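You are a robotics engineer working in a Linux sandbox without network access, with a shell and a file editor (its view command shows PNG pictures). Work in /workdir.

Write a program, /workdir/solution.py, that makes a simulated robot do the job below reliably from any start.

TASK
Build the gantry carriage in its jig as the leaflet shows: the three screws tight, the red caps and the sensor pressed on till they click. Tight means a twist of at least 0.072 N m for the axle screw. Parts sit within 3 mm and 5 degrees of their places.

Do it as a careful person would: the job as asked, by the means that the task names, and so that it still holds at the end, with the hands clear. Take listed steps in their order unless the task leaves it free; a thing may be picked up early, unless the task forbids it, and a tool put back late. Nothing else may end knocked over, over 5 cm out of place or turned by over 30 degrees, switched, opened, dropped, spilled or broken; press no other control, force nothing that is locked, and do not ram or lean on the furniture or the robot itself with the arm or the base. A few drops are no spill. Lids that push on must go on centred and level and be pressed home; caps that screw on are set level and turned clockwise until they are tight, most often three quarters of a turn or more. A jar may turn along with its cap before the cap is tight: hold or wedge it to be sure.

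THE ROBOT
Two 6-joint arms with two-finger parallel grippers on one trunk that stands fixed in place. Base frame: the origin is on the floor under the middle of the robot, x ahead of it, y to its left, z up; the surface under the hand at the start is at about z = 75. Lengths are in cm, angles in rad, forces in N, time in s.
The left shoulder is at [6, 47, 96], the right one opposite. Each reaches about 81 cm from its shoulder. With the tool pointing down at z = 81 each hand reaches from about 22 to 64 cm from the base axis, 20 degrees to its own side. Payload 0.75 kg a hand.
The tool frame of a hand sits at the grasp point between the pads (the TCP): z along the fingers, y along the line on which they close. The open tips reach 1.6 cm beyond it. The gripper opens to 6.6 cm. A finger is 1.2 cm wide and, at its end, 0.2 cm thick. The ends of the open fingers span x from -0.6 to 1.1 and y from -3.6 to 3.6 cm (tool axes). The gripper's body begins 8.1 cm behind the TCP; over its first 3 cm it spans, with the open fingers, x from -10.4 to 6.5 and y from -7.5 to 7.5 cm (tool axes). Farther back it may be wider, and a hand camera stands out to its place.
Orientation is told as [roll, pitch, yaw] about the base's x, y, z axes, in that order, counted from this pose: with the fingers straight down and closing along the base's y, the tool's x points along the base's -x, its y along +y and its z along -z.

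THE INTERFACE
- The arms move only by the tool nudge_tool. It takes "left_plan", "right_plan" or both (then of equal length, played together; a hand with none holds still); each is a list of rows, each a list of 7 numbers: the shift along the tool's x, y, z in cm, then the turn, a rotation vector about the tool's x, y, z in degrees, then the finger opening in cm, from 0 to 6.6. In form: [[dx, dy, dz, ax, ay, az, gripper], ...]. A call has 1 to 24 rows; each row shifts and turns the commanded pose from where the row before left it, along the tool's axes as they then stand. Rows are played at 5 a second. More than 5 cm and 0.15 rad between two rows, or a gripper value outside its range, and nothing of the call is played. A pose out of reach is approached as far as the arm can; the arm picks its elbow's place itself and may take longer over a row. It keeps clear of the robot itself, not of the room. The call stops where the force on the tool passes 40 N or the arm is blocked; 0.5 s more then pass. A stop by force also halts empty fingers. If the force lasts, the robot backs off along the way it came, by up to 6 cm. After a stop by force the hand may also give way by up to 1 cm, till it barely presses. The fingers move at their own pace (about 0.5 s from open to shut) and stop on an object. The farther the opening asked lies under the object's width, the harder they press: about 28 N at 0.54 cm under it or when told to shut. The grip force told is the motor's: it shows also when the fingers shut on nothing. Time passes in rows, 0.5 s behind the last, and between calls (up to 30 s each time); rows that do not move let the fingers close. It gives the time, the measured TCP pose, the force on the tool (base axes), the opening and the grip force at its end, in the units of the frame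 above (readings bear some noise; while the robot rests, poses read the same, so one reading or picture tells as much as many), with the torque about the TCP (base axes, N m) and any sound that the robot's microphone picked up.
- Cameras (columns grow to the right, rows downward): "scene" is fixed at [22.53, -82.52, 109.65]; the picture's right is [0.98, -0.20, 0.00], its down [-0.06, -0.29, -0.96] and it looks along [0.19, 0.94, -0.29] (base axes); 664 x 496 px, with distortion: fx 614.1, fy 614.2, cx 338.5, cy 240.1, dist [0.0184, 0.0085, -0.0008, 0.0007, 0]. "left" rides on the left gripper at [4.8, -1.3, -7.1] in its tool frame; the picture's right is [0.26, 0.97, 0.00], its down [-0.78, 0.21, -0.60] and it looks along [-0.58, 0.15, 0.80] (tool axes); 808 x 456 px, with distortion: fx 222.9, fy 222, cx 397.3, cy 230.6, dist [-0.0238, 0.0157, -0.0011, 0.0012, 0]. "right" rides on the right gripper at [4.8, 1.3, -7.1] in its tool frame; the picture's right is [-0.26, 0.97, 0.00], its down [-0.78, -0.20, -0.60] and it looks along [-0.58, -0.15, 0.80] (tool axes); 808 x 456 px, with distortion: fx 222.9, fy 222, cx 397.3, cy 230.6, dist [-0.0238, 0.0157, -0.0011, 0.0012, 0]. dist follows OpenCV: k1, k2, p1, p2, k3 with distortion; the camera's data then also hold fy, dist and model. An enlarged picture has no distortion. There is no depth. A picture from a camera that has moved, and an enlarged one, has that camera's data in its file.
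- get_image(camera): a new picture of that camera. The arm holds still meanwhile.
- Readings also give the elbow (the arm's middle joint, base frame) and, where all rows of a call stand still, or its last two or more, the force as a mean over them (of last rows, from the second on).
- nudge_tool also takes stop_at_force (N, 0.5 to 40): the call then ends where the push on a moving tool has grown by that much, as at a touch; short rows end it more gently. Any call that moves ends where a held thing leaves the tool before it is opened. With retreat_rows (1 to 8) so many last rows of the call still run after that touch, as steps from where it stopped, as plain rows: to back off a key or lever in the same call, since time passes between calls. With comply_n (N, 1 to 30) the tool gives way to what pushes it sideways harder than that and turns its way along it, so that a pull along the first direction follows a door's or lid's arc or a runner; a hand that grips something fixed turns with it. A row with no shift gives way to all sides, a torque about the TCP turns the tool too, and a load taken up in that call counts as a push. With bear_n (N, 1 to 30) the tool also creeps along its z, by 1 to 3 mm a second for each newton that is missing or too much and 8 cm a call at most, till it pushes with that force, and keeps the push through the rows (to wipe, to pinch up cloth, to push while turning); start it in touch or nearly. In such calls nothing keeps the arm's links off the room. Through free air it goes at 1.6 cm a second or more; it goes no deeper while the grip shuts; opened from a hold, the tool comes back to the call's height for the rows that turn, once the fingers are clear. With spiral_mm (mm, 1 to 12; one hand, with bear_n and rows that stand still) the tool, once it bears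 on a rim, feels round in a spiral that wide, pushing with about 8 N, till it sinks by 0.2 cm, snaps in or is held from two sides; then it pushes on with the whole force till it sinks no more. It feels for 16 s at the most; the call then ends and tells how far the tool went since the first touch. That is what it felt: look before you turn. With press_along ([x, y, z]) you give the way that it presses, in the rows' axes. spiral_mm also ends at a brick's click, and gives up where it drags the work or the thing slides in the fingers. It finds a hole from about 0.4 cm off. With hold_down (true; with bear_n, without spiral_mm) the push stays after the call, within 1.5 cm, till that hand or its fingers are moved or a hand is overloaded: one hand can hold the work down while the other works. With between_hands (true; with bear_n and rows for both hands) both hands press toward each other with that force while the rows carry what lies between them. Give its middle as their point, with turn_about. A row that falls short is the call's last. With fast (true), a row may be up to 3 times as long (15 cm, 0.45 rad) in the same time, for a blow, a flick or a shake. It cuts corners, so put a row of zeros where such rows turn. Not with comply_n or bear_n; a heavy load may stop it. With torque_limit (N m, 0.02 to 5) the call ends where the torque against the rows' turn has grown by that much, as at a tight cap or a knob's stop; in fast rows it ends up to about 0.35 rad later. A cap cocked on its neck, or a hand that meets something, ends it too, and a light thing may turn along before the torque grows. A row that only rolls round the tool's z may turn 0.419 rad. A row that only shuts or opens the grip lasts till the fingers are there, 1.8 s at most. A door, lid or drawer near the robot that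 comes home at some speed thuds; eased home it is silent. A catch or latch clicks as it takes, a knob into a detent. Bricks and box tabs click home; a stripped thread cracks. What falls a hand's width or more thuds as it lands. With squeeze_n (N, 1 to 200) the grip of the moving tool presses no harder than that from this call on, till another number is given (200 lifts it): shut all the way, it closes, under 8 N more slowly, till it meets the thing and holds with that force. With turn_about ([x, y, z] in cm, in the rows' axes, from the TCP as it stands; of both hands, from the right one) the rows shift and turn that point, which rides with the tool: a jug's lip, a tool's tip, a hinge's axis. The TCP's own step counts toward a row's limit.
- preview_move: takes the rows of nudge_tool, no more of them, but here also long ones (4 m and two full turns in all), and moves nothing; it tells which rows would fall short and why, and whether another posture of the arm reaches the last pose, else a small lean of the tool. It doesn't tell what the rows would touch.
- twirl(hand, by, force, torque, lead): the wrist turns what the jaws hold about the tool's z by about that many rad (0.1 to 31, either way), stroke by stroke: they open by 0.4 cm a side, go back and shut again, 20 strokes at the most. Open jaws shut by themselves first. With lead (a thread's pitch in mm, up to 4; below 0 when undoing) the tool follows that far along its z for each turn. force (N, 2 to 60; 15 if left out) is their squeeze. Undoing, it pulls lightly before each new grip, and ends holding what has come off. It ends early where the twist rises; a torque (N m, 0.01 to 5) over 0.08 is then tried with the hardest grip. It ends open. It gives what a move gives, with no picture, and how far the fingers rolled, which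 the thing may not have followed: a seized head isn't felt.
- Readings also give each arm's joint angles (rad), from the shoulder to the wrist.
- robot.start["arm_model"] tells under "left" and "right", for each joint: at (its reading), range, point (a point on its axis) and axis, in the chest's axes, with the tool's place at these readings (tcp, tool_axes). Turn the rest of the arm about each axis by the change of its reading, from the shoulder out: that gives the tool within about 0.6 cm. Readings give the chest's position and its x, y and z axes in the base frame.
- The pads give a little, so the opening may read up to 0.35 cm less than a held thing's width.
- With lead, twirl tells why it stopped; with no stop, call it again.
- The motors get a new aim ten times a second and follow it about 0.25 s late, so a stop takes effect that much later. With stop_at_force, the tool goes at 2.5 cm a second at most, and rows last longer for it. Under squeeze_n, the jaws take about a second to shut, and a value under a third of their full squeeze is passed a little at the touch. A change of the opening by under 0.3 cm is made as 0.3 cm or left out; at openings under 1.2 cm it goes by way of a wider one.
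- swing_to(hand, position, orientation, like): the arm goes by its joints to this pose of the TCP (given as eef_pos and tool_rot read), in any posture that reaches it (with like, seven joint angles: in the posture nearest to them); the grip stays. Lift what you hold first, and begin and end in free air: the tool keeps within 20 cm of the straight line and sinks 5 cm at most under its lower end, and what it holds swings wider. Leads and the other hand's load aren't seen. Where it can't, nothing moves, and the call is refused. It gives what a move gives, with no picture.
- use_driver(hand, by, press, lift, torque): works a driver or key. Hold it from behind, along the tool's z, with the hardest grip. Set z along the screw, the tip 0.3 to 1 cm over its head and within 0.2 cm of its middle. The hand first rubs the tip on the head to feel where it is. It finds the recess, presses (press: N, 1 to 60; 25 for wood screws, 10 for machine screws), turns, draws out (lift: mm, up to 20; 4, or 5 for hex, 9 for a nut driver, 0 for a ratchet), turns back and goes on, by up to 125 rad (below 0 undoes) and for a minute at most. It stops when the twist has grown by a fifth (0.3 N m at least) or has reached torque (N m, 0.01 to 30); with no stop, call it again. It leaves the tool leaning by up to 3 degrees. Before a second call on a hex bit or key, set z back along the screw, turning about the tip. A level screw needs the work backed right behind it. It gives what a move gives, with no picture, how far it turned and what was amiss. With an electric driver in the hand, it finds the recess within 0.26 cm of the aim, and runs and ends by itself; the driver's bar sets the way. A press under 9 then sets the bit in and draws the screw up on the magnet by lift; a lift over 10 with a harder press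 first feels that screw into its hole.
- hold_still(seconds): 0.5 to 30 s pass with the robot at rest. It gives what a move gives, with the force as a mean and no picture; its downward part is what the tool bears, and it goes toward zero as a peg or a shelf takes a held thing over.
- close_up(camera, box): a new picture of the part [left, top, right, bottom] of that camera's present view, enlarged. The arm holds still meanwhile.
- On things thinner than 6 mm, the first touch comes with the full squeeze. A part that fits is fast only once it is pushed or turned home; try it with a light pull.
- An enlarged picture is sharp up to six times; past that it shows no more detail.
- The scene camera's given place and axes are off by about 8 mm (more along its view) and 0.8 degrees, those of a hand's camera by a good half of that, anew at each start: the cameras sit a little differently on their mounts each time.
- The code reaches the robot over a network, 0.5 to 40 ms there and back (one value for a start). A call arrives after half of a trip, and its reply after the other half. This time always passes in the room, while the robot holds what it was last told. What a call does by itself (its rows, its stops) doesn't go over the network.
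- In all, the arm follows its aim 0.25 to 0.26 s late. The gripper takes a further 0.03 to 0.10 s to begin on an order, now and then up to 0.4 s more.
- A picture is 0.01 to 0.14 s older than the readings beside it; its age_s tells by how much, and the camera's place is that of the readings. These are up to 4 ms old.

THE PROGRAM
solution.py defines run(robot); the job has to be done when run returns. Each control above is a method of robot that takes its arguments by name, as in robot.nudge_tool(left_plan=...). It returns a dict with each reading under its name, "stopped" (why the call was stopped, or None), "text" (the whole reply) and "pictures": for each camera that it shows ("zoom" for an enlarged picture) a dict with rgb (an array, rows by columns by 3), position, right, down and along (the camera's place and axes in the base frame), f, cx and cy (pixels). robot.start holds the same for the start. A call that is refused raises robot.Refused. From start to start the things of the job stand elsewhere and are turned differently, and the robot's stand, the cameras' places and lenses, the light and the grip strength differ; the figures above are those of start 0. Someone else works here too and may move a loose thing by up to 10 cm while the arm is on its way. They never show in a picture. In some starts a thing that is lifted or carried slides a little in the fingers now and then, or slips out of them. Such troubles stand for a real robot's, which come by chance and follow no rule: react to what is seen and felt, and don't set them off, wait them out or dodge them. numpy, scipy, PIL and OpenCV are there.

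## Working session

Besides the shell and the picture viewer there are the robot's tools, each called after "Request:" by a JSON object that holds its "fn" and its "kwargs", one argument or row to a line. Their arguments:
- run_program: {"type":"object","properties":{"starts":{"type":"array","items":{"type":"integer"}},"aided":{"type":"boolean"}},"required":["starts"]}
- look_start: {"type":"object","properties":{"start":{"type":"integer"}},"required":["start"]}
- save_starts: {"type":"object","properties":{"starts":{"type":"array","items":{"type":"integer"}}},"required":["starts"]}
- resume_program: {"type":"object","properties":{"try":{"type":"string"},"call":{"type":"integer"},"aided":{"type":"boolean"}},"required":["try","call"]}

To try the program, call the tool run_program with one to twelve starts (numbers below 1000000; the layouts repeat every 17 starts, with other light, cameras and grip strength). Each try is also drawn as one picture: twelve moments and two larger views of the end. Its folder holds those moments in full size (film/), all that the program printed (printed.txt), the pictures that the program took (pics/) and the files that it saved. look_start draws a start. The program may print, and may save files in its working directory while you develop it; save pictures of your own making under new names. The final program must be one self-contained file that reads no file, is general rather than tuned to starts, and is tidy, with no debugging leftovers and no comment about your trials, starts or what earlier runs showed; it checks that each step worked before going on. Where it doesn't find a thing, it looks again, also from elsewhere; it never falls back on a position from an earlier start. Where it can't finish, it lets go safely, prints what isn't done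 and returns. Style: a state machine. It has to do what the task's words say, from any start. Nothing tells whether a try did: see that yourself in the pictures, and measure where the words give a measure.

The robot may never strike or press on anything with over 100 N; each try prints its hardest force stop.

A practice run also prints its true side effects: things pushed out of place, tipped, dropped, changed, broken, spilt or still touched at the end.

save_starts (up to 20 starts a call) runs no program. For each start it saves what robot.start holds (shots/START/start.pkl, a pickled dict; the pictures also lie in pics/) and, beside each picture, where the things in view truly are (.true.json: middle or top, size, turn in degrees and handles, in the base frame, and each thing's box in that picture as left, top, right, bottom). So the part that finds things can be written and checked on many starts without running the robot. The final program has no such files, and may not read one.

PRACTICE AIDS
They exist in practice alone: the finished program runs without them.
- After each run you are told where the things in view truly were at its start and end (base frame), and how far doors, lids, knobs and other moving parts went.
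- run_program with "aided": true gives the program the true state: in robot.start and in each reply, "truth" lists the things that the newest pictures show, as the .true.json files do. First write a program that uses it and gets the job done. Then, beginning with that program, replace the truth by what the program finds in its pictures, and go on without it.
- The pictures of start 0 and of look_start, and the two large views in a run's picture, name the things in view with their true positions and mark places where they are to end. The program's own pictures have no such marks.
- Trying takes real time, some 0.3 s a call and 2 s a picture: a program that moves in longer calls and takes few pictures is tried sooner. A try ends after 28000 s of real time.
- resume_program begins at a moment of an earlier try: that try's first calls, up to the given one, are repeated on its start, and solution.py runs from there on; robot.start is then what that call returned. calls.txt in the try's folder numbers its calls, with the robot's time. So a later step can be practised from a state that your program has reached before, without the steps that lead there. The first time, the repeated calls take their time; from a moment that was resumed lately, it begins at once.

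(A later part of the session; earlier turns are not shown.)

```bash
cd /workdir; cat dev/src/85_steps.py; cat dev/src/90_assembly.py | head -420
```

```text
# ---------------------------------------------------------------------------------------- leaflet

class State(Enum):
    PREPARE = auto()
    NEXT_STEP = auto()
    SEARCH = auto()
    CLEAR = auto()
    PLAN = auto()
    SIGHT_POSTS = auto()
    APPROACH = auto()
    DRAG = auto()
    PICK = auto()
    SET_DOWN = auto()
    FIT = auto()
    PRESS = auto()
    INSPECT = auto()
    LAY_PLATE = auto()
    INSPECT_PLATE = auto()
    SHIFT_PLATE = auto()
    TAKE_STANCE = auto()
    RUN_DOWN = auto()
    TAKE_DRIVER = auto()
    AIM_DRIVER = auto()
    DRIVE = auto()
    RETURN_DRIVER = auto()
    STEP_DONE = auto()
    RECOVER = auto()
    FINISH = auto()
    DONE = auto()


@dataclass
class Step:
    """A step of the job, the state it begins in and the place of its part on the jig or on the plate."""
    name: str
    begins: State
    kind: Kind = None
    place: np.ndarray = None
    lead_in: float = 0.0  # how far above its place the part engages
    on_plate: bool = False


TAKING_DRIVER = Step('taking the electric driver', State.TAKE_DRIVER)
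RETURNING_DRIVER = Step('putting the electric driver back', State.RETURN_DRIVER)


def leaflet():
    posts = list(zip(('rear left', 'rear right', 'front'), POSTS))
    pins = list(zip(('left', 'right'), PINS))
    spacers = (ROUND_SPACER, ROUND_SPACER, HEX_SPACER)
    yield Step('laying the parts ready', State.CLEAR)
    for layer, kinds, z in (('lower ', spacers, 1.4), ('', (WHEEL,) * 3, 2.4), ('upper ', spacers, 3.5)):
        for (name, post), kind in zip(posts, kinds):
            yield Step(f'{layer}{kind.name} on the {name} post', State.PLAN, kind, shift([*post, z]) @ turn(2, deg(30)),
                       POST_TOP - z)
    yield Step(PLATE.name, State.PLAN, PLATE, shift(POST_TOP * UP))
    for name, post in posts:
        yield Step(f'{SCREW.name} in the {name} post', State.PLAN, SCREW, shift([*post, 0]), PLATE_TOP, True)
        yield Step(f'starting the {name} screw', State.TAKE_STANCE, SCREW, shift([*post, 0]), PLATE_TOP, True)
    yield TAKING_DRIVER
    for name, post in posts:
        yield Step(f'tightening the {name} screw', State.AIM_DRIVER, SCREW, shift([*post, 0]), PLATE_TOP, True)
    yield RETURNING_DRIVER
    for name, pin in pins:
        yield Step(f'{IDLER.name} on the {name} pin', State.PLAN, IDLER, shift([*pin, PIN_FOOT]), PIN_TOP - PIN_FOOT, True)
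    yield Step(SENSOR.name, State.PLAN, SENSOR, shift([*STUD, PLATE_TOP]), STUD_TOP - PLATE_TOP, True)
    for name, pin in pins:
        yield Step(f'{CAP.name} on the {name} pin', State.PLAN, CAP, shift([*pin, 2.3]), PIN_TOP - 2.3, True)


# ---------------------------------------------------------------------------------- state machine

class Assembly:
    """Each state has a method of its name, which does its work, checks it and returns the next state."""
    # How often a state may be entered for one step of the leaflet before the job is given up.
    PATIENCE = {State.PREPARE: 3, State.SEARCH: 4, State.PLAN: 40, State.PRESS: 4, State.SHIFT_PLATE: 6,
                State.TAKE_DRIVER: 6, State.AIM_DRIVER: 6, State.RETURN_DRIVER: 4, State.RECOVER: 20}

    def __init__(self, robot):
        self.robot = robot
        self.hands = [Hand(robot, 'left'), Hand(robot, 'right')]
        self.steps = list(leaflet())
        self.state, self.visits = State.PREPARE, Counter()
        self.step, self.hand = self.steps[0], self.hands[0]
        self.bench = self.move = self.part = self.wrench = None
        self.posts = self.plate = None  # the poses of the jig and the plate as the working hand last saw them
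        self.in_hand = None  # the held part's pose in the tool frame
        self.gap = None  # how far the present screw is from its seat
        self.searches = 0

    def advance(self):
        self.visits[self.state] += 1
        if self.visits[self.state] > self.PATIENCE.get(self.state, np.inf):
            self.state = State.FINISH
        try:
            self.state = getattr(self, self.state.name.lower())()
        except (Trouble, self.robot.Refused, ValueError, cv2.error) as trouble:
            isinstance(trouble, (ValueError, cv2.error)) and print(__import__('traceback').format_exc()[-700:])  # DEV
            print(f'{self.step.name}: {trouble}')
            self.state = State.DONE if self.state is State.FINISH else State.RECOVER

    # .................................................................................... moving

    @property
    def support(self):
        """The shape and pose of what the present step's part goes onto."""
        if self.step.on_plate:
            return PLATE_SHAPE, next(part.pose for part in self.bench.parts if part.kind is PLATE and part.fitted)
        return JIG, self.bench.jig

    def travel(self, hand, posture):
        """Takes a hand to a posture, with the other one out of its way."""
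        for other in self.hands:
            if other is not hand and abs(other.posture - parked(other)).max() > 0.1:
                self.go(other, parked(other))
        self.go(hand, posture)

    def go(self, hand, posture):
        held = self.part if self.in_hand is not None and hand is self.hand else None
        surface = gripper_cloud(hand, max(hand.grip, hand.opening))
        if held:
            points = held.kind.shape.points
            surface = np.vstack([surface, cloud(apply(self.in_hand, points[::1 + len(points) // 60]), 0.3, 0.3)])
        relief = Relief(self.bench, held)
        if not np.isfinite(posture).all() or relief.room(hand, posture[None], surface) < -1.0:
            raise Trouble(f'the {hand.name} hand cannot get there')
        way, stride = relief.route(hand, posture, surface)
        print('      way', origin(hand.arm.pose(way)).round().tolist(), stride)  # DEV
        hand.follow(way, stride=stride)
        hand.rest()

    def holds_part(self):
        return self.in_hand is not None and self.move.grasp.holds(self.hand.opening)

    def grip_part(self, pose):
        """Shuts the fingers on the part, which lies at this pose."""
        hand, grasp = self.hand, self.move.grasp
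        hand.set_fingers(0.0)
        print('    gripped', hand.opening, 10 * hand.miss(pose @ grasp.pose, TIP)[3:])  # DEV
        if not grasp.holds(hand.opening):
            raise Trouble(f'the {self.part.kind.name} was not gripped')
        in_hand = invert(hand.pose) @ pose
        self.in_hand = shift([0, -apply(in_hand, apply(grasp.pose, TIP))[1], 0]) @ in_hand

    def let_go(self):
        self.part.pose = self.hand.pose @ self.in_hand
        self.hand.set_fingers(self.move.grasp.width + GAP)
        self.in_hand = None

    def graze(self):
        """Lowers the fingertips onto the mat beside a low part. Where they touch tells how far off the part is."""
        hand, move = self.hand, self.move
        sight = self.part.middle - origin(hand.pose @ hand.mount())
        tool = move.source @ move.grasp.pose
        tool = lifted(tool, apply(move.source, self.part.kind.shape.points)[:, 2].min()
                      - apply(tool, fingers(hand.grip, 0.3).points)[:, 2].min())
        hand.settle(lifted(tool, 0.5), across=0.12, height=0.2, tries=3)
        felt = hand.sink(tool, TIP, 0.6)
        print('    felt %.2f' % felt, 10 * hand.miss(tool, TIP)[3:])  # DEV
        slide = shift(sight * np.clip(felt, -0.6, 0.4) / sight[2])
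        move.source, tool = slide @ move.source, slide @ tool
        hand.settle(lifted(tool, 0.2), across=0.1, height=0.15, tries=4, push=0)
        hand.step_towards(lifted(tool, -0.05), push=1)

    def draw_bit(self):
        """Draws the bit out of the recess, turning it back within its play so that it does not bind."""
        hand = self.hand
        for _ in range(4):
            hand.rest()
            tip = shift(origin(hand.pose @ self.in_hand))
            tool = tip @ turn(2, deg(3)) @ invert(tip) @ hand.pose
            hand.follow(hand.arm.solve(lifted(tool, np.array([0, 0, 0.5, 1.0, 1.6, 2.2]))), push=0)
            print('    drawn', -hand.miss(tool, TIP)[5], hand.force)  # DEV
            if hand.miss(tool, TIP)[5] < -1.2:
                return hand.rest()
        raise Trouble('the bit sticks in the screw')

    # ................................................................................... looking

    def sight(self, picture, shape, pose):
        """Where the jig or the plate, which is thought to be at this pose, shows in a picture."""
        if self.in_hand is not None:
            self.part.pose = self.hand.pose @ self.in_hand
        options = dict(sigma=spread(0.5, 0.6), screens=self.bench.screens(picture, shape), reach=6)
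        match = picture.match(shape, pose, slide=12, **options)
        if match.score < 0.8:
            guesses = [match.pose, *shift(np.vstack([circle(0.35, 0, corners=6), circle(0.7, 0, corners=8)])) @ pose]
            match = picture.best_match(shape, guesses, **options)
        print('    support %.2f' % match.score, 10 * origin(invert(pose) @ match.pose), np.degrees(to_twist(invert(pose) @ match.pose)[:3]))  # DEV
        if match.score < 0.6:
            raise Trouble('the carriage cannot be made out')
        return match.pose

    def sight_support(self):
        return self.sight(self.hand.look(), *self.support)

    def look_over_posts(self):
        """A picture from just above where the plate is laid."""
        self.travel(self.hand, self.hand.arm.solve(lifted(self.move.target @ self.move.grasp.pose, HOVER)))
        return self.hand.look()

    def sight_part(self):
        """Looks closely at the part to be moved; tells whether it lies as the move assumes."""
        bench, move, part, kind = self.bench, self.move, self.part, self.part.kind
        picture = self.hand.zoom(part.middle + lathe([(kind.radius + 0.8, z) for z in (-0.8, 0.8)]))
        match = bench.locate(picture, kind, [move.source], 1.0, part)
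        print('    located %.2f' % match.score, 10 * (origin(match.pose) - origin(move.source)))  # DEV
        if len(kind.tips) > 1 and match.score < 0.9:
            place = np.r_[apply(match.pose, kind.middle)[:2], bench.level]
            other = bench.locate(picture, kind, kind.guesses(place, 0), 0.5, part)
            if (other.score > max(match.score + 0.04, kind.least_score)
                    and angle_between(other.pose[:3, 2], match.pose[:3, 2]) > deg(20)):
                print('    lies otherwise %.2f %.2f' % (other.score, match.score))  # DEV
                part.pose = kind.settled(other.pose, bench.level)
                return False
        if match.score < kind.least_score - 0.07:
            bench.parts.remove(part)
            bench.scan(self.hand)
            return False
        turned = norm(to_twist(match.pose @ invert(move.source))[:3])
        move.source, part.pose = match.pose, kind.settled(match.pose, bench.level)
        return turned < deg(12)

    def sight_held(self, fresh=False):
        """Measures how the part sits between the fingers. An earlier measure stands unless the part has slid."""
        hand, kind = self.hand, self.part.kind
        if not self.holds_part():
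            raise Trouble(f'the {kind.name} has slipped out of the fingers')
        picture = hand.zoom(apply(hand.pose @ self.in_hand, kind.middle + 1.6 * (kind.shape.points - kind.middle)))
        pivot, scale = picture.tool @ shift(apply(self.in_hand @ self.move.grasp.pose, TIP)), picture.focal[0] / 10
        options = dict(screens=picture.screens(0.08), pivot=pivot, reach=int(0.07 * scale) + 3)
        crosswise = np.cross(self.in_hand[:3, 2], [0, 1, 0])
        sways, slips, sigma = (0,), np.zeros((1, 3)), spread((1, 6, 1), (0.2, 0.04, 0.08))
        if kind is SCREW:
            sways, slips, sigma = (0, -10, 10), np.outer((0, -0.1, 0.1), (1, 0, 0)), spread(6, (0.2, 0.04, 0.08))
        elif kind is PLATE:
            slips, sigma = np.outer((0, -0.5, 0.5, 1.0), UP), spread((1, 6, 1), (0.4, 0.04, 0.4))
        guesses = [pivot @ from_twist(np.r_[deg(sway * crosswise + [0, pitch, 0]), slip]) @ invert(pivot)
                   @ picture.tool @ self.in_hand for pitch in (0, -10, 10) for sway in sways for slip in slips]
        match = max(picture.best_match(kind.close_shape, guesses, sigma, **options),
                    picture.best_match(kind.close_shape, guesses[::len(sways)], sigma, slide=int(0.35 * scale), **options),
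                    key=lambda match: match.score)
        print('    held %.2f' % match.score, 10 * (origin(invert(picture.tool) @ match.pose) - origin(self.in_hand)), np.degrees(to_twist(invert(picture.tool) @ match.pose @ invert(self.in_hand))[:3]))  # DEV
        if not fresh and kind is not PLATE:
            unmoved = picture.match(kind.close_shape, guesses[0], spread(0.1, 0.005), **options)
            print('    unmoved %.2f' % unmoved.score)  # DEV
            if unmoved.score > max(match.score - 0.12, 0.45):
                return
        if match.score < (0.7 if kind is PLATE else 0.5):
            raise Trouble(f'the {kind.name} does not sit between the fingers')
        self.in_hand = invert(picture.tool) @ match.pose

    def sight_head(self):
        """How far the screw has still to go down, or None if it does not show."""
        start = self.plate @ self.step.place
        picture = self.hand.zoom(apply(start, lathe([(1.0, 0.3), (1.0, 1.8)])))
        match = picture.best_match(SCREW_SHAPE, lifted(start, -np.linspace(0, SCREW_TRAVEL, 4)), spread(1, (0.08, 0.08, 0.2)),
                                   screens=picture.screens() + [(PLATE_SHAPE, self.plate, 0)], reach=8, slide=10)
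        print('    head %.2f' % match.score, origin(invert(start) @ match.pose))  # DEV
        return SCREW_TRAVEL + origin(invert(start) @ match.pose)[2] if match.score > 0.6 else None

    @staticmethod
    def sight_driver(picture, guess, sigma, screens=()):
        match = picture.best_match(DRIVER_SHAPE, lifted(guess, np.array([0, -0.7, 0.7])), sigma, slide=20, reach=8,
                                   screens=[*picture.screens(), *screens], pivot=guess @ shift(DRIVER_GRIP * UP))
        print('    driver %.2f' % match.score, 10 * origin(invert(guess) @ match.pose), np.degrees(to_twist(invert(guess) @ match.pose)[:3]))  # DEV
        if match.score < 0.7:
            raise Trouble('the electric driver cannot be made out')
        return match.pose

    def sight_held_driver(self):
        """Measures how the driver sits between the fingers. Returns the picture."""
        if not self.holds_part():
            raise Trouble('the electric driver has slipped out of the fingers')
        picture = self.hand.look()
        self.in_hand = invert(picture.tool) @ self.sight_driver(picture, picture.tool @ self.in_hand,
                                                                spread((0.5, 3, 0.5), (0.5, 0.05, 0.7)))
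        return picture

    # .................................................................................... states

    def prepare(self):
        self.bench = None
        bench = Bench(calibrate(self.hands).jig)
        survey(self.hands, bench)
        self.bench = bench
        print('parts', [len(self.bench.loose(kind)) for kind in KINDS])  # DEV
        return State.NEXT_STEP

    def next_step(self):
        if not self.steps:
            return State.FINISH
        self.step = self.steps[0]
        if self.in_hand is None:
            self.move = None
        return self.step.begins

    def search(self):
        """Surveys the bench again, each time from other places."""
        for hand in self.hands:
            self.go(hand, parked(hand))
        self.searches += 1
        if self.visits[State.SEARCH] == 3:
            self.bench.parts = [part for part in self.bench.parts if part.fitted]
        survey(self.hands, self.bench, 4 * np.array([np.cos(2.4 * self.searches), np.sin(2.4 * self.searches)]))
        print('parts', [len(self.bench.loose(kind)) for kind in KINDS])  # DEV
        return State.NEXT_STEP

    def begin(self, move):
        self.move, self.hand, self.part = move, move.hand, move.part
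        self.hand.grip = move.grasp.width + GAP
        print('    move', self.hand.name, move.part.kind.name, move.purpose.name, 'rough' * move.grasp.rough, '%.1f' % move.cost, origin(move.source), origin(move.target), 'tilts', [round(np.degrees(angle_between((p @ move.grasp.pose)[:3, 2], -UP))) for p in (move.source, move.target)])  # DEV
        return State.SIGHT_POSTS if move.purpose is Purpose.FIT and move.part.kind is PLATE else State.APPROACH

    def clear(self):
        """Sees that all parts are there, and takes those from their places that would be hard to pick in their turn."""
        placings = [step for step in self.steps if step.begins is State.PLAN]
        wanted = Counter(step.kind for step in placings)
        if self.visits[State.SEARCH] < 2 and any(len(self.bench.loose(kind)) < wanted[kind] for kind in KINDS):
            return State.SEARCH
        built = [(step.kind.shape, lifted(self.bench.jig, POST_TOP * step.on_plate) @ step.place) for step in placings]
        for kind in KINDS if self.visits[State.CLEAR] < 16 else ():
            last = max(k for k, step in enumerate(placings) if step.kind is kind)
            for part in self.bench.loose(kind)[:wanted[kind]]:
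                if picking_costs(self.hands, Relief(self.bench, part, built[:last]), part, kind).min() > AWKWARD:
                    move = plan_freeing(self.hands, Relief(self.bench, part), part)
                    if np.isfinite(move.cost):
                        return self.begin(move)
        return State.STEP_DONE

    def plan(self):
        """Chooses among the surest parts: one that can be fitted at once, else by way of other places."""
        seat = self.support[1] @ self.step.place
        wanted = sum(step.kind is self.step.kind and step.begins is State.PLAN for step in self.steps)
        choices = [(self.hands, Relief(self.bench, part), part) for part in self.bench.loose(self.step.kind)[:wanted]]
        for planner, limit in ((partial(plan_move, seat=seat, lead_in=self.step.lead_in, relays=False), RELAY_COST + 2),
                               (partial(plan_move, seat=seat, lead_in=self.step.lead_in, relays=True), np.inf),
                               (plan_freeing, np.inf)):
            moves = [move for choice in choices if (move := planner(*choice)).cost < limit]
            if moves:
                return self.begin(min(moves, key=lambda move: move.cost))
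        print('    no move for', [part.middle for part in self.bench.loose(self.step.kind)])  # DEV
        return State.SEARCH

    def sight_posts(self):
        """Sees where the jig is from the posture in which the plate will be laid, for the plate will hide it."""
        self.posts = self.sight(self.look_over_posts(), JIG, self.bench.jig)
        return State.APPROACH

    def approach(self):
        hand, move = self.hand, self.move
        self.travel(hand, hand.arm.solve(lifted(move.source @ move.grasp.pose, HOVER)))
        planned = self.part.middle
        self.bench.scan(hand)
        move.source = shift(self.part.middle - planned) @ move.source
        if self.part not in self.bench.parts or not self.sight_part():
            return State.NEXT_STEP
        hand.settle(lifted(move.source @ move.grasp.pose, 1.3), across=0.2, height=0.3)
        if self.part.kind is SCREW:
            hand.rest()
            if not self.sight_part():
                return State.NEXT_STEP
        return State.DRAG if move.purpose is Purpose.DRAG else State.PICK

    def drag(self):
        """Drags the part over the mat with the shut fingertips, and looks where it has got to."""
        hand, move = self.hand, self.move
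        tool, way = move.source @ move.grasp.pose, origin(move.target - move.source) * (1, 1, 0)
        hand.settle(lifted(tool, 0.4), across=0.12, height=0.2, tries=3)
        felt = hand.sink(tool, TIP, 0.8)
        print('    felt %.2f' % felt, 10 * hand.miss(tool, TIP)[3:])  # DEV
        hand.follow(hand.arm.solve(shift(np.linspace(way / 20, way, 20)) @ lifted(tool, felt)), push=3 if self.part.kind is WHEEL else 1)
        print('    dragged', 10 * hand.miss(shift(way) @ tool, TIP)[3:], hand.force)  # DEV
        hand.rise(HOVER)
        self.part.pose = move.target
        self.go(hand, parked(hand))
        self.bench.parts.remove(self.part)
        survey([hand], self.bench, near=self.part.middle)
        return State.NEXT_STEP

    def pick(self):
        hand, move = self.hand, self.move
        if self.part.kind is SCREW or move.grasp.rough:
            self.graze()
        else:
            hand.step_towards(lifted(move.source @ move.grasp.pose, 0.5))
            hand.settle(move.source @ move.grasp.pose, across=0.1, height=0.1, tries=4, push=0)
        self.grip_part(move.source)
        hand.rise(HOVER)
        hand.rest()
        if not move.grasp.rough:
            self.sight_held(fresh=True)
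        elif not self.holds_part():
            raise Trouble(f'the {self.part.kind.name} has slipped out of the fingers')
        return State.SET_DOWN if move.purpose is Purpose.RELAY else State.LAY_PLATE if self.part.kind is PLATE else State.FIT

    def put_down(self, tool):
        """Lowers the held part onto the bench, where the tool has about this pose, and lets go."""
        self.hand.sink(tool, TIP, 0.8)
        self.hand.rest()
        self.let_go()
        self.part.pose = self.part.kind.settled(self.part.pose, self.bench.level)
        self.hand.rise(HOVER)

    def set_down(self):
        hand, tool = self.hand, self.move.target @ self.move.grasp.pose
        self.travel(hand, hand.arm.solve(lifted(tool, HOVER)))
        hand.step_towards(lifted(tool, 1.5 if self.part.kind is PLATE else 0.9), push=0)
        self.put_down(tool)
        return State.NEXT_STEP

    def feel_in(self, tool):
        """Lowers the held part onto its post or into its hole until the tool is at this pose; tells whether it went."""
        hand, point, lead_in = self.hand, origin(self.in_hand), self.step.lead_in
        hand.settle(lifted(tool, lead_in + 0.25), point, across=0.12, height=0.12, tries=3)
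        for depth in (0.45, 1.0):
            if depth < lead_in and hand.wobble_towards(lifted(tool, lead_in - depth), point, 0.1) > depth / 2:
                return False
        if self.part.kind.clicks:
            hand.wobble_towards(tool, point, 0.05)
            return True
        return any(hand.wobble_towards(lifted(tool, -0.2), point, radius) < 0.45 for radius in (0.05, 0.12, 0.2))

    def fit(self):
        hand, kind, lead_in = self.hand, self.part.kind, self.step.lead_in
        place = invert(self.support[1]) @ self.move.target
        self.travel(hand, hand.arm.solve(lifted(self.move.target @ invert(self.in_hand), lead_in + 1.5)))
        hand.heard_click = False
        for attempt in range(12):
            self.sight_held()
            tool = shift(spiral(attempt - 2) / 2) @ self.sight_support() @ place @ invert(self.in_hand)
            if self.feel_in(tool):
                print('    attempts', attempt + 1, 'stays above', -10 * hand.miss(tool, origin(self.in_hand))[5])  # DEV
                if kind.clicks:
                    hand.push_home((7, 11, 15))
                self.let_go()
                self.part.pose, self.part.fitted = self.move.target, True
                hand.rise(lead_in + 1.5)
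                return State.PRESS if kind.clicks and not hand.heard_click else State.INSPECT
            hand.rise(hand.miss(tool, origin(self.in_hand))[5] + lead_in + 0.8)
            hand.rest()
        raise Trouble(f'the {kind.name} does not go on')

    def press(self):
        """Presses the part home from above, harder and harder until it clicks."""
        kind = self.part.kind
        hand, opening, grasp = pressing_grasp(self.hands, Relief(self.bench, self.part), kind, self.part.pose)
        self.hand, hand.grip, hand.heard_click = hand, opening, False
        place = invert(self.support[1]) @ self.part.pose @ grasp
        self.travel(hand, hand.arm.solve(lifted(self.part.pose @ grasp, self.step.lead_in + 1.5)))
        tool = self.sight_support() @ place
        hand.settle(lifted(tool, self.step.lead_in + 0.2), across=0.08, height=0.15)
        hand.step_towards(lifted(tool, self.step.lead_in / 2), push=0)
        hand.step_towards(tool, push=2)
        hand.push_home((10, 15, 20, 24, 28) if kind.clicks else (4, 8))
        hand.rise(self.step.lead_in + 1.5)
        hand.grip = 3.5
        return State.INSPECT

    def inspect(self):
        """Sees that the part sits in its place."""
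        hand, kind = self.hand, self.part.kind
        hand.rest()
        if kind is SCREW:
            return State.STEP_DONE
        seat = self.sight_support() @ self.step.place
        picture = hand.zoom(apply(seat, kind.middle + 1.5 * (kind.shape.points - kind.middle)))
        match = picture.best_match(kind.shape, lifted(seat, np.array([0, 0.5])), spread((1, 1, 5), (0.1, 0.1, 0.5)),
                                   screens=picture.screens(), reach=14)
        print('    inspected %.2f' % match.score, 10 * origin(invert(seat) @ match.pose), np.degrees(to_twist(invert(seat) @ match.pose)[:3]), hand.heard_click)  # DEV
        if kind.clicks and hand.heard_click:
            return State.STEP_DONE
        if match.score < 0.4:
            self.bench.parts.remove(self.part)
            raise Trouble(f'the {kind.name} is not in its place')
        flush = origin(invert(seat) @ match.pose)[2] < (0.2 if kind.clicks else 0.4)
        return State.STEP_DONE if flush and self.visits[State.PRESS] >= 2 * kind.clicks else State.PRESS

    def lay_plate(self):
        hand, seat = self.hand, self.posts @ self.step.place
        self.travel(hand, hand.arm.solve(lifted(seat @ invert(self.in_hand), 1.5)))
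        self.sight_held()
        tool, point = seat @ invert(self.in_hand), origin(self.in_hand)
        hand.settle(lifted(tool, 0.3), point, across=0.05, height=0.15, tries=6)
        hand.step_towards(lifted(tool, -0.05), point, push=1)
        hand.settle(tool, point, across=0.04, height=0.2, tries=4, push=1)
        print('    laid', 10 * hand.miss(tool, point)[3:], np.degrees(hand.miss(tool, point)[:3]))  # DEV
        if abs(hand.miss(tool, point)[5]) > 0.4:
            raise Trouble('the plate does not come to lie on the posts')
        self.let_go()
```

```bash
cd /workdir; cat dev/src/90_assembly.py | sed -n '420,640p'
```

```text
        self.let_go()
        self.part.pose, self.part.fitted = self.move.target, True
        hand.rise(HOVER)
        return State.INSPECT_PLATE

    def inspect_plate(self):
        """Sees that the holes of the plate lie over the posts."""
        seat, holes = self.posts @ self.step.place, np.c_[POSTS, np.zeros(3)]
        self.plate = self.sight(self.look_over_posts(), PLATE_SHAPE, seat)
        offset = from_twist(to_twist(invert(seat) @ self.plate) * [0, 0, 1, 1, 1, 0])
        self.part.pose = self.bench.jig @ self.step.place @ offset
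        worst = norm(apply(offset, holes) - holes, axis=1).max()
        print('    worst hole %.2f' % worst)  # DEV
        return State.SHIFT_PLATE if worst > 0.09 + 0.025 * self.visits[State.SHIFT_PLATE] else State.STEP_DONE

    def shift_plate(self):
        """Takes the plate up once more, to lay it better."""
        hand, tool = self.hand, self.plate @ self.move.grasp.pose
        hand.settle(lifted(tool, 1.3), across=0.15, height=0.3, tries=3)
        hand.settle(tool, across=0.08, height=0.15, push=0)
        self.grip_part(self.plate)
        self.part.fitted = False
        hand.rise(1.0)
        return State.LAY_PLATE

    def take_stance(self):
        hole = origin(self.step.place) + PLATE_TOP * UP
        self.part = min((part for part in self.bench.parts if part.fitted and part.kind is SCREW),
                        key=lambda part: norm(part.middle - apply(self.support[1], hole)))
        self.wrench = Wrench(self.hands, Relief(self.bench, self.part), apply(self.support[1], hole))
        hand = self.hand = self.wrench.hand
        print('    stance', hand.name, len(self.wrench.attitudes), np.degrees(angle_between(self.wrench.attitudes[0, :3, 2], -UP)))  # DEV
        hand.grip = 2.6
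        for share in (0.5, 0.25, 0.75):
            self.travel(hand, hand.arm.solve(self.wrench.overlook(3.0, share)))
            self.plate = self.sight_support()
            self.gap = self.sight_head()
            if self.gap is not None:
                self.wrench.hole = apply(self.plate, hole)
                hand.grip = Wrench.OPENING
                hand.settle(self.wrench.overlook(1.3, share), Wrench.AXIS, across=0.15, height=0.2, tries=3)
                return State.RUN_DOWN
        self.bench.parts.remove(self.part)
        self.steps.insert(0, replace(self.step, name=f'{self.step.name}, which is to be put in again', begins=State.PLAN))
        raise Trouble('the screw is not in its hole')

    def run_down(self):
        """Turns the screw a little with the fingers, and sees that it sinks."""
        for _ in range(5):
            self.gap -= THREAD_PITCH * self.wrench.pinch_stroke(max(self.gap, 0))[0] / 2 / np.pi
            seen = self.sight_head()
            self.gap = self.gap if seen is None else (self.gap + seen) / 2
            if self.gap < 0.38:
                break
        self.hand.rise(2.0)
        return State.STEP_DONE

    def take_driver(self):
        """Takes the electric driver from the side and lifts it out of its stand."""
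        hand, grasp = self.hands[1], DRIVER.grasps[0]
        self.hand, hand.grip = hand, Hand.OPEN
        home, tries = self.bench.jig @ STAND_PLACE @ DRIVER_PLACE, self.visits[State.TAKE_DRIVER] - 1
        self.travel(hand, hand.arm.solve(home @ shift([-7, 1.5 * np.sin(2.4 * tries), tries % 3]) @ grasp.pose))
        home = self.sight_driver(hand.look(), home, spread(1.5, 1.0), [(STAND_BLOCK, self.bench.jig @ STAND_PLACE, 0.1)])
        self.part = Part(DRIVER, home, fitted=True)
        self.move = Move(hand, self.part, grasp, home, home, Purpose.RELAY, 0.0)
        hand.follow(hand.arm.solve(home @ shift(np.outer((-7, -5, -3, -1.5, 0), (1, 0, 0))) @ grasp.pose))
        hand.settle(home @ grasp.pose, across=0.1, height=0.2)
        self.grip_part(home)
        hand.payload, tool = DRIVER_WEIGHT, hand.pose
        self.bench.parts.append(self.part)
        hand.follow(hand.arm.solve(lifted(tool, np.arange(1.0, STAND_TOP + 1.5))), push=0)
        hand.rest()
        self.sight_held_driver()
        self.move.source = tool @ self.in_hand
        hand.follow([hand.arm.solve(shift(-7 * home[:3, 0]) @ hand.pose)])
        return State.STEP_DONE

    def aim_driver(self):
        """Brings the tip of the driver over the head of the screw."""
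        hand, head = self.hand, self.step.place @ shift(SCREW_LENGTH * UP)
        attitude = driving_attitude(hand, Relief(self.bench, self.part), origin(self.support[1] @ head))
        self.travel(hand, hand.arm.solve(moved_to(attitude, origin(self.support[1] @ head) + 2 * UP) @ invert(self.in_hand)))
        self.plate = self.sight(self.sight_held_driver(), *self.support)
        hand.settle(moved_to(attitude, origin(self.plate @ head) + 1.2 * UP) @ invert(self.in_hand), origin(self.in_hand),
                    across=0.15, height=0.25, tries=3)
        hand.rest()
        picture = hand.zoom(apply(self.plate @ head, lathe([(1.2, -1), (1.2, 4)])))
        driver = picture.tool @ self.in_hand
        match = picture.match(DRIVER_SHAPE, driver, spread((0.3, 0.3, 0.2), 0.03), reach=8, pivot=lifted(driver, 10))
        print('    tip %.2f' % match.score, 10 * (origin(match.pose) - origin(driver)))  # DEV
        self.in_hand = invert(picture.tool) @ match.pose
        start = self.plate @ self.step.place
        match = picture.best_match(SCREW_SHAPE, lifted(start, -np.linspace(0, SCREW_TRAVEL, 4)), spread(1, (0.08, 0.08, 0.2)),
                                   screens=[(DRIVER_SHAPE, match.pose, 0.05), (PLATE_SHAPE, self.plate, 0)], reach=8, slide=10)
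        print('    head %.2f' % match.score, origin(invert(start) @ match.pose))  # DEV
        if match.score < 0.6:
            raise Trouble('the screw does not show in its hole')
        self.move.target = moved_to(attitude, apply(match.pose, SCREW_LENGTH * UP))
        return State.DRIVE

    def drive(self):
        """Presses the driver, which starts under pressure, into the head and follows it down until the clutch clicks."""
        hand, tip, tool = self.hand, origin(self.in_hand), self.move.target @ invert(self.in_hand)
        hand.settle(lifted(tool, 0.35), tip, across=0.07, height=0.15)
        SCENE(self, 'a', self.move.target)  # DEV
        for height in (-0.05, -0.2):
            hand.step_towards(lifted(tool, height), tip, push=0)
        SCENE(self, 'b', self.move.target)  # DEV
        hand.heard_click = False
        for push in np.minimum(np.arange(4, 50, 2), 14):
            hand.step_towards(lifted(tool, -hand.miss(tool, tip)[5] - 0.15), tip, push=push)
            if hand.heard_click:
                break
        SCENE(self, 'c', self.move.target)  # DEV
        print('    ends at %.2f' % -hand.miss(tool, tip)[5], hand.heard_click)  # DEV
        self.draw_bit()
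        SCENE(self, 'd', self.move.target)  # DEV
        if not hand.heard_click:
            raise Trouble('the clutch does not click')
        return State.STEP_DONE

    def return_driver(self):
        """Feels the driver back into its hole in the stand, and draws the hand away from it."""
        hand, home = self.hand, self.move.source
        over = lifted(home, STAND_TOP + 1)
        if abs(origin(hand.pose @ self.in_hand) - origin(over)).max() > 3:
            self.travel(hand, hand.arm.solve(over @ shift([-7, 0, 0]) @ invert(self.in_hand)))
            hand.follow(hand.arm.solve(over @ shift(np.outer((-4, -2, 0), (1, 0, 0))) @ invert(self.in_hand)))
        for attempt in range(12):
            hand.rest()
            self.sight_held_driver()
            tip, tool = origin(self.in_hand), shift(3 * spiral(attempt)) @ home @ invert(self.in_hand)
            hand.settle(lifted(tool, STAND_TOP), tip, across=0.1, height=0.2, tries=4)
            SCENE(self, 'r', lifted(home, STAND_TOP))  # DEV
            for height in STAND_TOP - np.array([0.8, 1.6]):
                hand.step_towards(lifted(tool, height), tip, push=0)
            if -hand.miss(tool, tip)[5] < STAND_TOP - 1.1:
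                break
            hand.rise(1.2)
        else:
            raise Trouble('the driver does not go into its stand')
        hand.follow(hand.arm.solve(lifted(tool, np.linspace(STAND_TOP - 2.5, 0.5, 6))), push=0)
        hand.settle(tool, tip, across=0.2, height=0.12, tries=3, push=0)
        if hand.miss(tool, tip)[5] < -0.8:
            raise Trouble('the driver sticks in its stand')
        hand.payload, self.in_hand = 0.0, None
        self.bench.parts.remove(self.part)
        hand.grip = Hand.OPEN
        hand.rest()
        hand.follow(hand.arm.solve(shift(np.outer((-1.5, -3, -5, -7), home[:3, 0])) @ hand.pose))
        hand.rest()
        self.sight_driver(hand.look(), home, spread(1.5, 1.0), [(STAND_BLOCK, self.bench.jig @ STAND_PLACE, 0.1)])  # DEV
        return State.STEP_DONE

    def step_done(self):
        self.steps.pop(0)
        self.visits.clear()
        return State.NEXT_STEP

    def recover(self):
        """Frees the hand after trouble, so that the step can be taken up again."""
        hand, move, bench = self.hand, self.move, self.bench
        if bench is None:
            return State.PREPARE
        if move:
            move.part.failed_grasps.append(move.source @ move.grasp.pose)
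            move.part.credit *= 0.8
        if self.holds_part():
            hand.rise(1.0)
            if self.part.kind is DRIVER:
                return State.NEXT_STEP
            move.target = move.source
            return State.SET_DOWN
        if move and move.part in bench.loose() and (self.in_hand is not None or len(move.part.failed_grasps) > 4):
            bench.parts.remove(move.part)
        self.in_hand = None
        hand.set_fingers(min(max(hand.grip, hand.opening + GAP), Hand.OPEN))
        hand.anchor()
        hand.rise(HOVER)
        hand.rest()
        bench.scan(hand)
        if move and move.part.fitted and move.part in bench.parts:
            return State.INSPECT_PLATE if move.part.kind is PLATE else State.INSPECT
        return State.NEXT_STEP

    def finish(self):
        """Sets down what is still held and takes the hands away."""
        hand = self.hand
        if self.in_hand is not None:
            tool = self.move.source @ self.move.grasp.pose
            with suppress(Trouble):
                self.travel(hand, hand.arm.solve(lifted(tool, 1.5)))
            self.put_down(lifted(hand.pose, hand.miss(tool, TIP)[5]))
        if hand.opening < 1.2:
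            hand.set_fingers(1.6)
        for hand in self.hands if self.bench else ():
            with suppress(Trouble):
                hand.rise(HOVER)
                self.go(hand, parked(hand))
        return State.DONE


def run(robot):
    assembly = Assembly(robot)
    while assembly.state is not State.DONE:
        assembly.advance()
    print('Not done: ' + '; '.join(step.name for step in assembly.steps) if assembly.steps else 'The carriage is built.')
```

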